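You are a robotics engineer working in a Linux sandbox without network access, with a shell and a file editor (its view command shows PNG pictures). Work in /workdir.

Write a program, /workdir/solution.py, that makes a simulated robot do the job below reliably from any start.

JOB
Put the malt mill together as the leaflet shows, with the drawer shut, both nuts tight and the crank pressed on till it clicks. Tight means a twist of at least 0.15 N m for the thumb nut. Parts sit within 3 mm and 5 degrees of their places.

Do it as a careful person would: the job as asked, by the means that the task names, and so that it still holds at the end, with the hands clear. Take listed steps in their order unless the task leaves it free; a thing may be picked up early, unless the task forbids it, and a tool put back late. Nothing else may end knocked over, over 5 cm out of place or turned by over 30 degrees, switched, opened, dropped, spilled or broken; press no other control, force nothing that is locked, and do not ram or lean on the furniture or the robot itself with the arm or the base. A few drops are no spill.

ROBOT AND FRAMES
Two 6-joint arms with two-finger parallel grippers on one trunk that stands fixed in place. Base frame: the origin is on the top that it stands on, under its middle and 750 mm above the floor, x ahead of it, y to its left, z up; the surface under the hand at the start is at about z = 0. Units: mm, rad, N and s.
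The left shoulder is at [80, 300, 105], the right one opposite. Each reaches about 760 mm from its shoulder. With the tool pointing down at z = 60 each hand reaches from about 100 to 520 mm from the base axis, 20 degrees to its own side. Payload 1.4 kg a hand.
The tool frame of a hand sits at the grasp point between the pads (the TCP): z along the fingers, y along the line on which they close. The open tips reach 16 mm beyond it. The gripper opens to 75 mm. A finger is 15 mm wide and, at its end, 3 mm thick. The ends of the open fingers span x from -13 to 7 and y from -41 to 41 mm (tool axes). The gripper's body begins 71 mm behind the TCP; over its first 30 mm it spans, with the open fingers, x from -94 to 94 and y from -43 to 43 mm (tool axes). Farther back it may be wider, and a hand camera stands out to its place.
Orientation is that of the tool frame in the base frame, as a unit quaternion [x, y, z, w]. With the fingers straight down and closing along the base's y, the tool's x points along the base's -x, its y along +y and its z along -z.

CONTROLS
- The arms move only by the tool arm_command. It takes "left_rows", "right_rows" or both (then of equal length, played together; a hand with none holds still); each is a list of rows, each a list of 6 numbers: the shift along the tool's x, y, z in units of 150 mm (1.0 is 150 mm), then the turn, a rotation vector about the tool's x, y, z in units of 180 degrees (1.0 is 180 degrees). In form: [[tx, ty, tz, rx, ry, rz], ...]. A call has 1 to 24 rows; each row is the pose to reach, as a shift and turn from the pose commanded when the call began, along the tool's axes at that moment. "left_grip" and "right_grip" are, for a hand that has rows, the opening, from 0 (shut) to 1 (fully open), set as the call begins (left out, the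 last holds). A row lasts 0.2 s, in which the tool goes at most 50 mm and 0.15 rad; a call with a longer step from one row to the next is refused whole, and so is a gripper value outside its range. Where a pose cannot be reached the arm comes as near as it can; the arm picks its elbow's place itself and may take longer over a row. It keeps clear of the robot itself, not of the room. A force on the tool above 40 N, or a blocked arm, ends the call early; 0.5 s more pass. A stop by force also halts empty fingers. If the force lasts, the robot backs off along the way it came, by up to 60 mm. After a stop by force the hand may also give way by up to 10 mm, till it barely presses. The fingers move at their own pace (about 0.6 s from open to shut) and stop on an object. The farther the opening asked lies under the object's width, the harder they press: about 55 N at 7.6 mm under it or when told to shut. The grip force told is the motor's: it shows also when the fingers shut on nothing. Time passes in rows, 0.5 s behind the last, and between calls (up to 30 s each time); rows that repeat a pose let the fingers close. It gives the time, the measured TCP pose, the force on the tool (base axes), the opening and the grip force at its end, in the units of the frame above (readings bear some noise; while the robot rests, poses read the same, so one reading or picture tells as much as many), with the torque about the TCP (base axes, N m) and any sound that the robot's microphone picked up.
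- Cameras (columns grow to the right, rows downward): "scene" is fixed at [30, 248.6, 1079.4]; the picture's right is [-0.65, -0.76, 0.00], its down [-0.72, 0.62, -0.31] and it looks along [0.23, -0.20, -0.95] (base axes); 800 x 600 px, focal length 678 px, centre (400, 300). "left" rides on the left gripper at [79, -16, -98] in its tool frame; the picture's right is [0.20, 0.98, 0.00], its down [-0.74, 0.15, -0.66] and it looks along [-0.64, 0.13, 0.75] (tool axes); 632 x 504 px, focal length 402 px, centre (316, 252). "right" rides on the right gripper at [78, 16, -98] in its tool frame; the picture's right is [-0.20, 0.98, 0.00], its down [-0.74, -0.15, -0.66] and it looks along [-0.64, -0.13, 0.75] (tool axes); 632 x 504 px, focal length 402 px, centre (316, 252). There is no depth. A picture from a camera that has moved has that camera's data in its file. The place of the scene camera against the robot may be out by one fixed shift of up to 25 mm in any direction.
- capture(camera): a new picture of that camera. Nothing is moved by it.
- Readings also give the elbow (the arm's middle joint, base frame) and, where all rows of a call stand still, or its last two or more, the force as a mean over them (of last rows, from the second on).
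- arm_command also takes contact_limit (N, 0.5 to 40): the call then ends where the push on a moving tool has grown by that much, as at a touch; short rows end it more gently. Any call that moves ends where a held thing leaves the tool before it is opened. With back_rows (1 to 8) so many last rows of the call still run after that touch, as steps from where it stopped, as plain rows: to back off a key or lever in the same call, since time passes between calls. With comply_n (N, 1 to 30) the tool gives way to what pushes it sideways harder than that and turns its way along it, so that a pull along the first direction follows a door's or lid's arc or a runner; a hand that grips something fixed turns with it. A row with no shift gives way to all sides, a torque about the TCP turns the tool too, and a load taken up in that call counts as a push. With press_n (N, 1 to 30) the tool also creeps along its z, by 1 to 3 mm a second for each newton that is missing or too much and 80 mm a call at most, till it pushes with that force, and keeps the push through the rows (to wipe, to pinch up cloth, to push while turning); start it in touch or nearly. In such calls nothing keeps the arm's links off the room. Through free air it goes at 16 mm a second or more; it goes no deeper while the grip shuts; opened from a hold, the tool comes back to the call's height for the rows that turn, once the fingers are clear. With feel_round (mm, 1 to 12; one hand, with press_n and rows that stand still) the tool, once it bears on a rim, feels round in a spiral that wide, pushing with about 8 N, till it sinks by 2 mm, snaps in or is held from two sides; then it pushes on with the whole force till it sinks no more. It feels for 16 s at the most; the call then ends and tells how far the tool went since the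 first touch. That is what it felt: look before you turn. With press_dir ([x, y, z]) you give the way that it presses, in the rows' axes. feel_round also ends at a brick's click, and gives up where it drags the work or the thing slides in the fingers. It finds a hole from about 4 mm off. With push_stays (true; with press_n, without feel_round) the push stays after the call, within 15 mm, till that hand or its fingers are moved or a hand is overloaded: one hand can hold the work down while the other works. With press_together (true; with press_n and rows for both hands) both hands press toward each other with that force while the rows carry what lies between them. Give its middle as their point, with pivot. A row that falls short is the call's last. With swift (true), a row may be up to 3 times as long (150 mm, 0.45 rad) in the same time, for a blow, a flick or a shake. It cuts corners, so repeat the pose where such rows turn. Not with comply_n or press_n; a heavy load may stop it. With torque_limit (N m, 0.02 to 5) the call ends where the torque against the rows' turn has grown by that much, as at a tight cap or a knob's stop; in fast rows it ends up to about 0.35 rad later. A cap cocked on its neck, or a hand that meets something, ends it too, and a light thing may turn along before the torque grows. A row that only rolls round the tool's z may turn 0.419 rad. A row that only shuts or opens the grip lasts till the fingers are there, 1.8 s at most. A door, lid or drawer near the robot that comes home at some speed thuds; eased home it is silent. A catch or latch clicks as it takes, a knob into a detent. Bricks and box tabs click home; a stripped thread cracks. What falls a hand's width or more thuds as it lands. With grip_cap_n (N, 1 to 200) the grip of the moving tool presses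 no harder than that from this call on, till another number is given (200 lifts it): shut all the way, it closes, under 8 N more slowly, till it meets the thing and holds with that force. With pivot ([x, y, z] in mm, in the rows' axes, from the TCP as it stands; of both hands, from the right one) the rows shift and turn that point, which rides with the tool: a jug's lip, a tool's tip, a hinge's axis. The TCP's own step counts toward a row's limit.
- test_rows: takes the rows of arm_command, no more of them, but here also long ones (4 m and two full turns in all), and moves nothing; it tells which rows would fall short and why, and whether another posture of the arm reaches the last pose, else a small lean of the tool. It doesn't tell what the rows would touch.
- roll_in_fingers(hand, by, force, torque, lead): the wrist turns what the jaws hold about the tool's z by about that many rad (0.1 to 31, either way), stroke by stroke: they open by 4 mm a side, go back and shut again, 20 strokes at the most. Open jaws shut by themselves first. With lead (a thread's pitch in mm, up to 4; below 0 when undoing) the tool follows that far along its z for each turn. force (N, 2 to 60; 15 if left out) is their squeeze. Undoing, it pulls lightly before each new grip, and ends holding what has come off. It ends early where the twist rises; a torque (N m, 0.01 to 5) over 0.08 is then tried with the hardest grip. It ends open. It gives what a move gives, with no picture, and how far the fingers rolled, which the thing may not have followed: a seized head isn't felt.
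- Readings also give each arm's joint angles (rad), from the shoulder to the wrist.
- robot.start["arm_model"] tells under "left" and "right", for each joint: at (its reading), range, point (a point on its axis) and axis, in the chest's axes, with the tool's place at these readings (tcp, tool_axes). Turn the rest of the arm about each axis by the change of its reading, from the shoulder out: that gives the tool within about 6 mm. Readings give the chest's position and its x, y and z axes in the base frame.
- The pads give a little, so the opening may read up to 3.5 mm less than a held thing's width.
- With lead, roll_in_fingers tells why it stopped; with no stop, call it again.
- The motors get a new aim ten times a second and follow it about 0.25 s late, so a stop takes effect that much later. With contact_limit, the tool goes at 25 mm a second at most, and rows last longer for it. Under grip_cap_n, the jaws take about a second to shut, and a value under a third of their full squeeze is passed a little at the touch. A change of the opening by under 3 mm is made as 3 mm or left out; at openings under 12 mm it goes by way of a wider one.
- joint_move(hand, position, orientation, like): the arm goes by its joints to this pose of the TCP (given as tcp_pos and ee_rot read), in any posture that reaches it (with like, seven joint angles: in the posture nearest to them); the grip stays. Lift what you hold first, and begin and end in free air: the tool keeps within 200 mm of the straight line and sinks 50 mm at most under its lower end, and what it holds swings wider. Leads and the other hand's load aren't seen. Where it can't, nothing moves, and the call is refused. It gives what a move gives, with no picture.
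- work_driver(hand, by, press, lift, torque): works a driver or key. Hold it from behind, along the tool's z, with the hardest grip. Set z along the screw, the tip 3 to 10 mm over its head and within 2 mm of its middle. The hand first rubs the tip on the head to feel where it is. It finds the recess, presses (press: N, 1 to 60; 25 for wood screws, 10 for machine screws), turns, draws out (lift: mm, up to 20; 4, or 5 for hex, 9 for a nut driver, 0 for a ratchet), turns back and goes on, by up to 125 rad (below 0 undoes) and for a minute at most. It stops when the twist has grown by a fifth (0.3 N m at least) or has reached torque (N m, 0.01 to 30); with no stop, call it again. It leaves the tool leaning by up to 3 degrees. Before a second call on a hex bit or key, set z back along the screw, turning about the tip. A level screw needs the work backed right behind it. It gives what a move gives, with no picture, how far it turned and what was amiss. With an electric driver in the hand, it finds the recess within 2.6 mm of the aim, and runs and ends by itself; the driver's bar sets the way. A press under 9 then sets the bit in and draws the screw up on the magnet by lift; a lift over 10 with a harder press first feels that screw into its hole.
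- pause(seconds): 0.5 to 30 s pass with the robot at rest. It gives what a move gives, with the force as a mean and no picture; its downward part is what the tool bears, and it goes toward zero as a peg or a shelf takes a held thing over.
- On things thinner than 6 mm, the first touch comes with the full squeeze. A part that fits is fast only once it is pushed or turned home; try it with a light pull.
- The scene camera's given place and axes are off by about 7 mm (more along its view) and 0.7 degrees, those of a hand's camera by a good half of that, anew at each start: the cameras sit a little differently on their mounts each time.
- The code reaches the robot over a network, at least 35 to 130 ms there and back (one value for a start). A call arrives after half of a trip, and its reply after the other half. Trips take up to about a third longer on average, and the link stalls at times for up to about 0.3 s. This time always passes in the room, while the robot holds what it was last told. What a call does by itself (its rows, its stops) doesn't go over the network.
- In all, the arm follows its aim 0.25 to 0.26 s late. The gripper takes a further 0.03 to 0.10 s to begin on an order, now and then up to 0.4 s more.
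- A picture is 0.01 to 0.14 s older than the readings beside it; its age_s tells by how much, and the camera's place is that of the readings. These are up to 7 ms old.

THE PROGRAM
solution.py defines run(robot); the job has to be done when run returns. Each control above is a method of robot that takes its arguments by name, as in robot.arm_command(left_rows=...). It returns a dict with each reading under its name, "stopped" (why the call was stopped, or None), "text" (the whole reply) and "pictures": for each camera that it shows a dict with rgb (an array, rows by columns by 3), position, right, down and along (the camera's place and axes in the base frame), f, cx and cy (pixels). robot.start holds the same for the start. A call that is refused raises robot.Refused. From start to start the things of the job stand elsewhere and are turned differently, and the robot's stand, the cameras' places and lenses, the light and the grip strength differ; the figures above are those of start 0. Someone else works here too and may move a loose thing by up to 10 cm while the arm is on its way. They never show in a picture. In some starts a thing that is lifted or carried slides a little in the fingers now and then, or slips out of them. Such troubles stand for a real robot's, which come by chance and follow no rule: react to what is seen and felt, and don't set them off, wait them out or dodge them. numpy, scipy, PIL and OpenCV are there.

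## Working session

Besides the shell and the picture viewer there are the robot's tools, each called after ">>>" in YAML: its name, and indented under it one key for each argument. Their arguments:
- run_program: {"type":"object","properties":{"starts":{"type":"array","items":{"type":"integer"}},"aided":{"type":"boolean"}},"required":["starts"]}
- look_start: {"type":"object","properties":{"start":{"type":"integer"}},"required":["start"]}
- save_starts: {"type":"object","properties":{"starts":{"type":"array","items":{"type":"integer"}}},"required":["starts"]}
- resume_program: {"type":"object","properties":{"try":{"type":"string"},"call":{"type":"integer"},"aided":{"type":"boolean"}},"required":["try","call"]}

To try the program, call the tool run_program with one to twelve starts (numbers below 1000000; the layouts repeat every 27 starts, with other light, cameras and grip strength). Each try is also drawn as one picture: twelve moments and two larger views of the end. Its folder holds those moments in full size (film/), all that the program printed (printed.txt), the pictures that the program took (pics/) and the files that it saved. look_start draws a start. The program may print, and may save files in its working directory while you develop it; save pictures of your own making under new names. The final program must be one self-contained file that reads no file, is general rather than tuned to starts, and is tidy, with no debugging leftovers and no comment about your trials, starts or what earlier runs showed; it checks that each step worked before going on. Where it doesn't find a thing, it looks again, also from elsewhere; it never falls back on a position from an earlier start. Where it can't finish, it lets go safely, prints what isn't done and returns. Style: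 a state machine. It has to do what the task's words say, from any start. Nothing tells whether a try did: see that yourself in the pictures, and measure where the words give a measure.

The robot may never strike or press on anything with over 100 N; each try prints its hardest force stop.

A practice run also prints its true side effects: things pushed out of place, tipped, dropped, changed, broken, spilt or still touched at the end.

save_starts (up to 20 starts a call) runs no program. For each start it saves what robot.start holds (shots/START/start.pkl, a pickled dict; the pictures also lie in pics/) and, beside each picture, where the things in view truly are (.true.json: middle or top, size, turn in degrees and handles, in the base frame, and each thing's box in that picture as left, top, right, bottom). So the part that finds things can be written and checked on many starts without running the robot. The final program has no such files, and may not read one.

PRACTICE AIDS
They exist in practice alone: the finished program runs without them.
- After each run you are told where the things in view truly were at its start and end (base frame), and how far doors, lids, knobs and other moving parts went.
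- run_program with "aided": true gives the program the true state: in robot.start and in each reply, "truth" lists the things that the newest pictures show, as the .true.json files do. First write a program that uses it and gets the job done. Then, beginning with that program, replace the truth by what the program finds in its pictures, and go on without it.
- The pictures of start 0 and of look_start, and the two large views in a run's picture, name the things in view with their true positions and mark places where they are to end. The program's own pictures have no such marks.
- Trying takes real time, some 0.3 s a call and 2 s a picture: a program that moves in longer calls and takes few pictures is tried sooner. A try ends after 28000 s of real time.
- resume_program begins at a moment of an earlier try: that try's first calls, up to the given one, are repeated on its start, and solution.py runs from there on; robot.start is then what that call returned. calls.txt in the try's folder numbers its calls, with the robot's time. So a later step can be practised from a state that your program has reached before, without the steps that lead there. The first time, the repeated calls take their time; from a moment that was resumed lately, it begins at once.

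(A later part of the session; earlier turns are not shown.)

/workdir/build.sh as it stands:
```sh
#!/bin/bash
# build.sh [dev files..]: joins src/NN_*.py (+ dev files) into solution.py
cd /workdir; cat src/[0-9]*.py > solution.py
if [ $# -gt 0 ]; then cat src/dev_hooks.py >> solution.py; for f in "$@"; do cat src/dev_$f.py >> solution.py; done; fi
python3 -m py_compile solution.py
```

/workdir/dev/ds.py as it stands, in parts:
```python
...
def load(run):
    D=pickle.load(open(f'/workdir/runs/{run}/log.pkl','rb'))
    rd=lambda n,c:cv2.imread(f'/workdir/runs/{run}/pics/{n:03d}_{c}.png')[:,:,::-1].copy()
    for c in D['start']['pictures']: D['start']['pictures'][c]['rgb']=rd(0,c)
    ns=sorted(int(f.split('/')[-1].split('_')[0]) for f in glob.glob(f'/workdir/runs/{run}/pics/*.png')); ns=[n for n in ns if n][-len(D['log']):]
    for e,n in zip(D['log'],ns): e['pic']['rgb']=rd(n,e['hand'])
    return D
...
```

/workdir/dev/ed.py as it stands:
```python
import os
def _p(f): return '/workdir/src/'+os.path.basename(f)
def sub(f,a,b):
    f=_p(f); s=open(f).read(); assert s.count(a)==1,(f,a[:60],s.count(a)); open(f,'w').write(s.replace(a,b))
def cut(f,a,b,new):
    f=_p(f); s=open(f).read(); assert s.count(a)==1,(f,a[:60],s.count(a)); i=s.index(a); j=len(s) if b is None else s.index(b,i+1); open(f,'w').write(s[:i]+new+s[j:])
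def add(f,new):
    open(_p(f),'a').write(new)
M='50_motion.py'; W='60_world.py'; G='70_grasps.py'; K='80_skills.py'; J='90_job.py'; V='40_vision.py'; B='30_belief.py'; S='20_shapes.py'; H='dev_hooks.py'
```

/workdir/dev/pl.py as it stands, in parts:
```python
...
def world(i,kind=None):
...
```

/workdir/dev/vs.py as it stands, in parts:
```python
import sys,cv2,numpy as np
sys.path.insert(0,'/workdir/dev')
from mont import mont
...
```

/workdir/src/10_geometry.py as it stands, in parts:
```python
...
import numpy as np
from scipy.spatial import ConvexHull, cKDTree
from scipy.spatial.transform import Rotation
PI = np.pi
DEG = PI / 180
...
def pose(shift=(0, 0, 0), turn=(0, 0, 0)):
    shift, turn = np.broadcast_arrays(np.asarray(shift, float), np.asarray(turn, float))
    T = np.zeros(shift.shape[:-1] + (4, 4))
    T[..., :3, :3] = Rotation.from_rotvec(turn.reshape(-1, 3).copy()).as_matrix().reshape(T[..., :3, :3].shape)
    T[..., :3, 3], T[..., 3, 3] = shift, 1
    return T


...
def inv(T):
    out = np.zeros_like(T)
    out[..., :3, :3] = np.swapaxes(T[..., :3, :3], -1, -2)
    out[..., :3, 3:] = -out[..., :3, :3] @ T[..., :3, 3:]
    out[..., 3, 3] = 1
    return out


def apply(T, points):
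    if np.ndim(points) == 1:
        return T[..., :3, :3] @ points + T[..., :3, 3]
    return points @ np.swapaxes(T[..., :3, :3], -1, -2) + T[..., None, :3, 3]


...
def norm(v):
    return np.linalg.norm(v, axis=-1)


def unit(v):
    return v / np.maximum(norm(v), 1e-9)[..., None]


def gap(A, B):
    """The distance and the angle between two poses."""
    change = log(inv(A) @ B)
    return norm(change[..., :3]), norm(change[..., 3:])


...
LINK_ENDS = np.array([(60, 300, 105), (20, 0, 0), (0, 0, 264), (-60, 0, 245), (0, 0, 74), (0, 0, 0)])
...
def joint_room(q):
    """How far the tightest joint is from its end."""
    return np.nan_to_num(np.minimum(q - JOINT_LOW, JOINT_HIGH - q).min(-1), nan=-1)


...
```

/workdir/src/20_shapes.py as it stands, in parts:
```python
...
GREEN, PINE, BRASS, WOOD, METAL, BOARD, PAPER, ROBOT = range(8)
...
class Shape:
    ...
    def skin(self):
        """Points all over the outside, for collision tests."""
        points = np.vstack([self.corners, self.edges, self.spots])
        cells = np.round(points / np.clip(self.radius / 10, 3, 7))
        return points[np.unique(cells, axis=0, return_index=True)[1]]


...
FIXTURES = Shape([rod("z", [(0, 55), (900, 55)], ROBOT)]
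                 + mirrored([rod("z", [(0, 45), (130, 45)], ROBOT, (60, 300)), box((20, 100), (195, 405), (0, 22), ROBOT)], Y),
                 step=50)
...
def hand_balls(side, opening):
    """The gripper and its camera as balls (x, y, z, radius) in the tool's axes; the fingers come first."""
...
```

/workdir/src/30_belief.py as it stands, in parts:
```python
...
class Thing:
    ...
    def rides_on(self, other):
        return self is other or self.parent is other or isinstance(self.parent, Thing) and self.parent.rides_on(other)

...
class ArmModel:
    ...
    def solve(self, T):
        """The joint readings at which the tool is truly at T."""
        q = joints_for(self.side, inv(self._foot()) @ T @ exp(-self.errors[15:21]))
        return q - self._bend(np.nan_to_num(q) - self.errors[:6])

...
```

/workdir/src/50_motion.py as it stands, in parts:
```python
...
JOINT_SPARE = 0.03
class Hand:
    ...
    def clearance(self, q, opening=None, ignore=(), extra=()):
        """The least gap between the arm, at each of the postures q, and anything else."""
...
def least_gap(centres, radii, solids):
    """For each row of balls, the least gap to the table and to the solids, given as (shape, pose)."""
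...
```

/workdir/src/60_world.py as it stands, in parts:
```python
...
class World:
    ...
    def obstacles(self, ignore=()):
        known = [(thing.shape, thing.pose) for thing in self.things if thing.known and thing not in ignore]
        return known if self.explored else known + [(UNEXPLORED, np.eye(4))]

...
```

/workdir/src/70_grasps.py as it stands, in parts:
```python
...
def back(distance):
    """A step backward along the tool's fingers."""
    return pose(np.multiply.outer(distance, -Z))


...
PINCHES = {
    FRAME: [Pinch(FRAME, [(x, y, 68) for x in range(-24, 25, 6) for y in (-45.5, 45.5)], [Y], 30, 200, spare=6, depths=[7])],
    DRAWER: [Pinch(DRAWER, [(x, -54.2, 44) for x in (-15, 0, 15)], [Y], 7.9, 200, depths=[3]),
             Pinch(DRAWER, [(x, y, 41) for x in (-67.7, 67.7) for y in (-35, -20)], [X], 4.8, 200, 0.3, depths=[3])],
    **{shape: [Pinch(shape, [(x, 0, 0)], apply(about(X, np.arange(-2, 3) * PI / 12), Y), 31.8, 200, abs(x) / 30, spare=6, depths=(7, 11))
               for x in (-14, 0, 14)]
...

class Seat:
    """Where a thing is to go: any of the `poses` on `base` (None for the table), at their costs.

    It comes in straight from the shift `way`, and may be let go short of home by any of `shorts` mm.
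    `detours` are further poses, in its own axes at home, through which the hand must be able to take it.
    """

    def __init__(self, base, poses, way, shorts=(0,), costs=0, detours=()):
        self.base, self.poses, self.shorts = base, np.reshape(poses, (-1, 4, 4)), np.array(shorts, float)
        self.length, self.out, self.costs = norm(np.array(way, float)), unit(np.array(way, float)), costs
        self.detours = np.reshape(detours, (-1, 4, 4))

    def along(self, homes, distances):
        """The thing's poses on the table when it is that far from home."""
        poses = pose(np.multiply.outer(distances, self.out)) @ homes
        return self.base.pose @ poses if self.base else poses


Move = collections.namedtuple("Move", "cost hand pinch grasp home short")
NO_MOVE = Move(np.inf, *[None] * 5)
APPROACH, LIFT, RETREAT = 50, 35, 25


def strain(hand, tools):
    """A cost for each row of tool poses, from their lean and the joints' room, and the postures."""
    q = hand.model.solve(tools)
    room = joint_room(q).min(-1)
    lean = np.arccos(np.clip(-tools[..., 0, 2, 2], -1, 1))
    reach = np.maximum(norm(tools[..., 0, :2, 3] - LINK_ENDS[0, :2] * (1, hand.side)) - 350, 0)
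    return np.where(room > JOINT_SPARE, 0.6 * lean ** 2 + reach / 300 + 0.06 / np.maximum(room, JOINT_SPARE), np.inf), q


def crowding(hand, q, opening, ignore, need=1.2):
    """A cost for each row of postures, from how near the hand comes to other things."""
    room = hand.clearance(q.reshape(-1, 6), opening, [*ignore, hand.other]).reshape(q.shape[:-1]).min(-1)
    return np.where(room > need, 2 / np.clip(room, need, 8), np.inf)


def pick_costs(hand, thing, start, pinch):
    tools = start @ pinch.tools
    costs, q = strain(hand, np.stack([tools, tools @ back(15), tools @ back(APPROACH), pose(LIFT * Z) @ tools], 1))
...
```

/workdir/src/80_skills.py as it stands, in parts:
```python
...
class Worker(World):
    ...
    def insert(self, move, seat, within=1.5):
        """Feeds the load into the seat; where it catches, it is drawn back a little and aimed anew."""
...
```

```bash
cd /workdir
cat > /tmp/e1.py <<'E'
import sys; sys.path.insert(0,'/workdir/dev')
from ed import *
sub(W,'''        known = [(thing.shape, thing.pose) for thing in self.things if thing.known and thing not in ignore]
''','''        """The solids of all things but the ignored ones and what rides on them."""
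        known = [(thing.shape, thing.pose) for thing in self.things
                 if thing.known and not any(other and thing.rides_on(other) for other in ignore)]
''')
cut(G,'class Seat:',None,'''class Seat:
    """Where a thing is to go: any of the `poses` on `base` (None for the table), at their costs.

    It comes in straight from the shift `way`, and may be let go short of home by any of `shorts` mm.
    `detours` are further poses, in its own axes at home, through which the hand must be able to take it.
    """

    def __init__(self, base, poses, way, shorts=(0,), costs=0, detours=()):
        self.base, self.poses, self.shorts = base, np.reshape(poses, (-1, 4, 4)), np.array(shorts, float)
        self.length, self.out = norm(np.array(way, float)), unit(np.array(way, float))
        self.costs, self.detours = np.broadcast_to(costs, len(self.poses)), np.reshape(detours, (-1, 4, 4))

    @property
    def way_in(self):
        return -(self.base.pose[:3, :3] @ self.out if self.base else self.out)

    def along(self, homes, distances):
        """The thing's poses on the table when it is that far from home."""
        poses = pose(np.multiply.outer(distances, self.out)) @ homes
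        return self.base.pose @ poses if self.base else poses


Move = collections.namedtuple("Move", "cost hand pinch grasp home short")
NO_MOVE = Move(np.inf, *[None] * 5)
APPROACH, LIFT, RETREAT = 50, 35, 30
REGRASP_COST = 3


def cheapest(moves):
    return min(moves, key=lambda move: move.cost, default=NO_MOVE)


def strain(hand, tools):
    """A cost for each row of tool poses, from their lean and the joints' room, and the postures."""
    q = hand.model.solve(tools)
    room = joint_room(q).min(-1)
    lean = np.arccos(np.clip(-tools[..., 0, 2, 2], -1, 1))
    reach = np.maximum(norm(tools[..., 0, :2, 3] - LINK_ENDS[0, :2] * (1, hand.side)) - 350, 0)
    return np.where(room > JOINT_SPARE, 0.6 * lean ** 2 + reach / 300 + 0.06 / np.maximum(room, JOINT_SPARE), np.inf), q


def crowding(hand, q, opening, ignore, need):
    """A cost for each row of postures, from how near the hand comes to other things."""
    room = hand.clearance(q.reshape(-1, 6), opening, [*ignore, hand.other]).reshape(q.shape[:-1]).min(-1)
    return np.where(room > need, 2 / np.clip(room, 0.8, 8), np.inf)


def approach_path(tools):
    return np.stack([tools, tools @ back(15), tools @ back(APPROACH), pose(LIFT * Z) @ tools], -3)


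def pick_costs(hand, thing, start, pinch):
    """What it costs to take the thing from `start` with each of the pinch's grasps."""
    costs, q = strain(hand, approach_path(start @ pinch.tools))
    for postures, opening in ((q[:, :3], pinch.wide), (q[:, :1], pinch.shut)):
        rows = np.isfinite(costs)
        if rows.any():
            costs[rows] += crowding(hand, postures[rows], opening, [thing], 1.2) / 2
    return costs + pinch.cost


def placings(hand, thing, pinch, grasps, costs, seat, slack=0.0, need=0.8):
    """For each grasp, which costs `costs` to begin with, the cheapest Move that ends at the seat.

    Moves that would cost `slack` more than the best one are passed over.
    """
    homes, shorts = (a.ravel() for a in np.meshgrid(np.arange(len(seat.poses)), seat.shorts))
    distances = shorts[:, None] + np.outer(seat.length - shorts, [0, 0.25, 0.6, 1])
    path = np.concatenate([seat.along(seat.poses[homes, None], distances), seat.along(seat.poses[homes, None], 0) @ seat.detours], 1)
    fixed = seat.costs[homes] + 4 * (shorts - shorts.min()) / seat.length
    if seat.base:
        points = apply(path, thing.shape.skin[::3]).reshape(len(path), -1, 3)
        fixed[least_gap(points, np.zeros(points.shape[1]), hand.world.obstacles([thing, hand.world.frame])) < 0] = np.inf
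    tools = path @ grasps[:, None, None]
    more, q = strain(hand, np.concatenate([tools, tools[:, :, :1] @ back(RETREAT)], 2))
    least = costs[:, None] + more + fixed
    order = np.argsort(least, axis=None)[:min(np.isfinite(least).sum(), 2400)]
    total = np.full(least.shape, np.inf)
    for k in range(0, len(order), 80):
        g, t = np.unravel_index(order[k:k + 80], least.shape)
        if least[g[0], t[0]] + 0.5 > total.min() + slack:
            break
        total[g, t] = least[g, t] + (crowding(hand, q[g, t], pinch.loose, [thing], need) + crowding(hand, q[g, t, :1], pinch.shut, [thing], need)) / 2
    return [Move(row[t], hand, pinch, grasp, seat.poses[homes[t]], shorts[t]) for row, t, grasp in zip(total, total.argmin(1), grasps)]


def plan(hands, thing, start, seat, ways=PINCHES):
    """The cheapest way to take the thing from `start` to the seat in one grasp; its cost is inf if there is none."""
    best = NO_MOVE
    for pinch, hand in itertools.product(ways[thing.shape], hands):
        costs = pick_costs(hand, thing, start, pinch)
        rows = costs < best.cost - 0.5
        if rows.any():
            best = cheapest([best, *placings(hand, thing, pinch, pinch.tools[rows], costs[rows], seat)])
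    return best


def plan_held(hand, seat):
    """The cheapest way to the seat for what the hand holds."""
    return placings(hand, hand.load, hand.pinch, inv(hand.load.local)[None], np.zeros(1), seat, need=-0.7)[0]


def stopovers(hands, thing, rests, seat):
    """A seat of poses at which to put the thing down, each costed by the rest of the way from there, in one or two more grasps.

    `rests` has a row of poses for each side that the thing can lie on.
    """
    taking, placing = [], []
    for pinch, hand in itertools.product(PINCHES[thing.shape], hands):
        balls = hand_balls(hand.side, round(pinch.wide))
        costs = np.full((*rests.shape[:2], len(pinch.tools)), np.inf)
        for poses, table in zip(rests, costs):
            lying = pose(-apply(poses[0], thing.shape.corners)[:, 2].min() * Z) @ poses[0]
            room = least_gap(apply(lying @ pinch.tools, balls[:, :3]), balls[:, 3], [])
            table[:, room > 1.5] = strain(hand, approach_path(poses[:, None] @ pinch.tools[room > 1.5]))[0] + 2 / np.minimum(room[room > 1.5], 8)
        rows = np.isfinite(costs).any((0, 1))
        if rows.any():
            taking.append(costs[..., rows].reshape(-1, rows.sum()) + pinch.cost)
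            placing += [move.cost for move in placings(hand, thing, pinch, pinch.tools[rows], np.zeros(rows.sum()), seat, slack=2)]
    taking = np.hstack(taking)
    direct = (taking + placing).min(1)
    onward = np.minimum(direct, (taking + (taking + direct[:, None]).min(0)).min(1) + REGRASP_COST)
    return Seat(None, rests, 25 * Z, costs=np.minimum(onward, 50) + REGRASP_COST)
''')
open('/workdir/src/75_floor.py','w').write('''

# ---------------------------------------------------------------------------------------- floor

class Floor:
    """A map of how much free table there is round each point.

    With `on_boards` a board's top counts as table, and only its rim is in the way.
    """
    CORNER, CELL = np.array([-100, -700]), 2

    def __init__(self, solids, on_boards=False):
        free = np.ones((700, 450), np.uint8)
        for shape, T in solids + [(FIXTURES, np.eye(4))]:
            for points, material in zip(shape.pieces, shape.materials):
                outline = cv2.convexHull(self.cells(apply(T, points)))
                if on_boards and material == BOARD:
                    cv2.polylines(free, [outline], True, 0)
                else:
                    cv2.fillConvexPoly(free, outline, 0)
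        self.distances = self.CELL * cv2.distanceTransform(free, cv2.DIST_L2, 5).T

    def cells(self, points):
        return np.rint((points[..., :2] - self.CORNER) / self.CELL).astype(np.int32)

    def room(self, points):
        return self.distances[*np.moveaxis(np.clip(self.cells(points), 0, np.array(self.distances.shape) - 1), -1, 0)]

    def room_round(self, poses, xs, ys):
        """The room round a rectangle that is given in the axes of each of the poses."""
        grid = np.meshgrid(*(np.linspace(a, b, int((b - a) / 14) + 2) for a, b in (xs, ys)), 0)
        return functools.reduce(np.minimum, (self.room(apply(poses, point)) for point in np.stack(grid, -1).reshape(-1, 3)))


class Slides:
    """The `stands` to which the frame can be slid from `start`, with the room round each and the cost of the way there."""
    STEP, TURNS = 10, 36
    ARM = 100         # the lever at which the frame's foot rubs on the table

    def __init__(self, floor, start, front):
        xs, ys = (np.arange((low - at) // self.STEP - 1, (high - at) // self.STEP + 3) * self.STEP
                  for at, low, high in zip(start[:2, 3], np.minimum((130, -250), start[:2, 3]), np.maximum((440, 250), start[:2, 3])))
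        x, y, turn = np.meshgrid(xs, ys, np.arange(self.TURNS) * 2 * PI / self.TURNS, indexing="ij")
        self.start, self.changes = start, np.stack([x, y, turn], -1).reshape(-1, 3)
        self.stands = self.moved(self.changes)
        self.room = np.minimum(floor.room_round(self.stands, (-85, 85), (-60, 60)), floor.room_round(self.stands, (-10, 10), (front, -50)))
        self.first = norm(self.changes).argmin()
        nodes = np.arange(x.size).reshape(x.shape)
        toll = np.where(self.room >= min(6, self.room[self.first]), 1 + (15 / np.maximum(self.room, 2)) ** 2, np.inf)
        toll[nodes[0]] = toll[nodes[:, 0]] = np.inf
        steps = np.array([step for step in itertools.product((-1, 0, 1), repeat=3) if step > (0, 0, 0)])
        a, b = np.tile(nodes.ravel(), len(steps)), np.concatenate([np.roll(nodes, step, (0, 1, 2)).ravel() for step in steps])
        weights = np.repeat(norm(steps * (self.STEP, self.STEP, self.ARM * 2 * PI / self.TURNS)), x.size) * (toll[a] + toll[b]) / 2
        graph = coo_matrix((weights, (a, b)), (x.size, x.size))
        self.graph = graph.tocsr()
        self.costs, self.before = dijkstra(self.graph, False, self.first, True)

    def moved(self, changes):
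        here = self.start[:3, 3]
        return pose(here + changes * (1, 1, 0), changes * (0, 0, 1)) @ pose(-here) @ self.start

    def costs_from(self, index):
        return dijkstra(self.graph, False, index)

    def nearest(self, stand):
        far, turn = gap(self.stands, stand)
        return np.argmin(np.where(np.isfinite(self.costs), np.hypot(far, self.ARM * turn), np.inf))

    def path(self, index):
        """The frame's poses on the way to a stand, about 5 mm apart."""
        nodes = [index]
        while nodes[-1] != self.first:
            nodes.append(self.before[nodes[-1]])
        changes = self.changes[nodes[::-1]]
        changes[:, 2] = np.unwrap(changes[:, 2])
        for _ in range(4):
            changes[1:-1] = (changes[:-2] + 2 * changes[1:-1] + changes[2:]) / 4
        gone = np.r_[0, np.cumsum(norm(np.diff(changes, axis=0) * (1, 1, self.ARM)))]
        marks = np.linspace(0, gone[-1], int(gone[-1] / 5) + 2)
        return self.moved(np.stack([np.interp(marks, gone, column) for column in changes.T], -1))
''')
sub('10_geometry.py','from scipy.spatial import ConvexHull','from scipy.sparse import coo_matrix\nfrom scipy.sparse.csgraph import dijkstra\nfrom scipy.spatial import ConvexHull')
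E
python3 /tmp/e1.py; ./build.sh; cd dev; cat > t1.py <<'E'
from pl import *
ims=[]
for i in range(27):
    w=world(i); f=w.frame; t0=time.time()
    fl=Floor(w.obstacles([f])); s=Slides(fl,f.pose,-60)
    d=s.stands[:,:2,3]-(60,-300); yaw=np.arctan2(s.stands[:,1,0],s.stands[:,0,0]); off=(yaw-np.arctan2(d[:,1],d[:,0])+80*DEG+PI)%(2*PI)-PI
    pref=((norm(d)-320)/60)**2+(off/(15*DEG))**2+(15/np.maximum(s.room,1))**2+(np.maximum(190-s.stands[:,0,3],0)/30)**2
    k=np.argmin(pref+s.costs/600); cor=fl.room_round(s.stands,(-75,85),(-205,-60))
    p=s.path(k); ok=np.isfinite(s.costs)&(cor>5)&(s.room>12); c2=s.costs_from(k); j=np.argmin(np.where(ok,s.costs+c2,np.inf))
    print(i,'room0 %d'%s.room[s.first],s.stands[k,:2,3].round(),'%d'%(yaw[k]/DEG),'pref %.1f cost %d len %d corridor %d'%(pref[k],s.costs[k],5*len(p),cor[k]),'| via',s.stands[j,:2,3].round(),'%d extra %d'%(yaw[j]/DEG,s.costs[j]+c2[j]-s.costs[k]),'%.1fs'%(time.time()-t0))
E
python3 t1.py
```

```text
0 room0 30 [214. -15.] -19 pref 0.1 cost 190 len 175 corridor 0 | via [254.  55.] 1 extra 56 1.3s
1 room0 32 [207. -16.] -17 pref 0.1 cost 155 len 140 corridor 0 | via [197.   4.] -36 extra 77 1.4s
2 room0 50 [218. -11.] -20 pref 0.1 cost 274 len 255 corridor 0 | via [218. -11.] -50 extra 0 1.3s
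3 room0 24 [192.  52.] -10 pref 1.1 cost 209 len 185 corridor 0 | via [282.  82.] -70 extra 142 1.4s
4 room0 30 [206. -11.] -16 pref 0.1 cost 206 len 170 corridor 0 | via [276. -21.] -87 extra 0 1.3s
5 room0 30 [189.  37.] -6 pref 1.0 cost 503 len 425 corridor 0 | via [269.  87.] 73 extra 0 1.3s
6 room0 18 [312. -99.] -42 pref 0.2 cost 98 len 75 corridor 0 | via [312. -99.] -73 extra 126 1.3s
7 room0 20 [270. -68.] -34 pref 0.2 cost 267 len 225 corridor 0 | via [270. -68.] -104 extra 0 1.3s
8 room0 28 [ 336. -115.] -47 pref 0.3 cost 322 len 285 corridor 0 | via [ 366. -115.] -77 extra 0 1.3s
9 room0 20 [201.  -6.] -16 pref 0.1 cost 538 len 430 corridor 0 | via [201.   4.] -46 extra 16 1.3s
10 room0 48 [285. -63.] -35 pref 0.1 cost 101 len 95 corridor 0 | via [275. -43.] -64 extra 132 1.3s
11 room0 28 [187.  47.] -10 pref 1.0 cost 285 len 255 corridor 0 | via [277.  87.] -60 extra 9 1.3s
12 room0 33 [278. -56.] -33 pref 0.1 cost 247 len 220 corridor 0 | via [268. -56.] -112 extra 0 1.3s
13 room0 30 [194.  16.] -15 pref 0.3 cost 158 len 130 corridor 0 | via [274.  66.] -55 extra 16 1.3s
14 room0 28 [210. -17.] -16 pref 0.1 cost 269 len 245 corridor 0 | via [250. -17.] -57 extra 23 1.3s
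15 room0 28 [189.  54.] -9 pref 1.4 cost 190 len 155 corridor 0 | via [269.  94.] -58 extra 77 1.3s
16 room0 32 [220. -15.] -21 pref 0.1 cost 273 len 235 corridor 0 | via [270. -15.] 69 extra 0 1.3s
17 room0 24 [ 330. -134.] -46 pref 0.9 cost 167 len 135 corridor 0 | via [ 300. -124.] -76 extra 194 1.2s
18 room0 31 [207. -13.] -14 pref 0.1 cost 260 len 225 corridor 0 | via [317.  -3.] 75 extra 0 1.2s
19 room0 62 [241. -24.] -22 pref 0.2 cost 213 len 185 corridor 0 | via [311.  -4.] -73 extra 0 1.3s
20 room0 34 [217. -18.] -20 pref 0.1 cost 243 len 220 corridor 0 | via [277. -18.] -80 extra 0 1.3s
21 room0 33 [202.  -7.] -15 pref 0.1 cost 193 len 180 corridor 0 | via [212.  13.] -35 extra 62 1.2s
22 room0 23 [183.  57.] -2 pref 1.5 cost 280 len 250 corridor 0 | via [263. 107.] -51 extra 42 1.3s
23 room0 32 [187.  41.] -13 pref 1.0 cost 322 len 270 corridor 0 | via [257.  81.] -83 extra 0 1.2s
24 room0 55 [302. -93.] -38 pref 0.1 cost 308 len 280 corridor 0 | via [302. -93.] -108 extra 0 1.3s
25 room0 34 [190.  37.] -7 pref 0.9 cost 195 len 170 corridor 0 | via [270.  97.] -56 extra 60 1.2s
26 room0 36 [213. -13.] -17 pref 0.1 cost 246 len 220 corridor 0 | via [293. -13.] 72 extra 0 1.3s
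```

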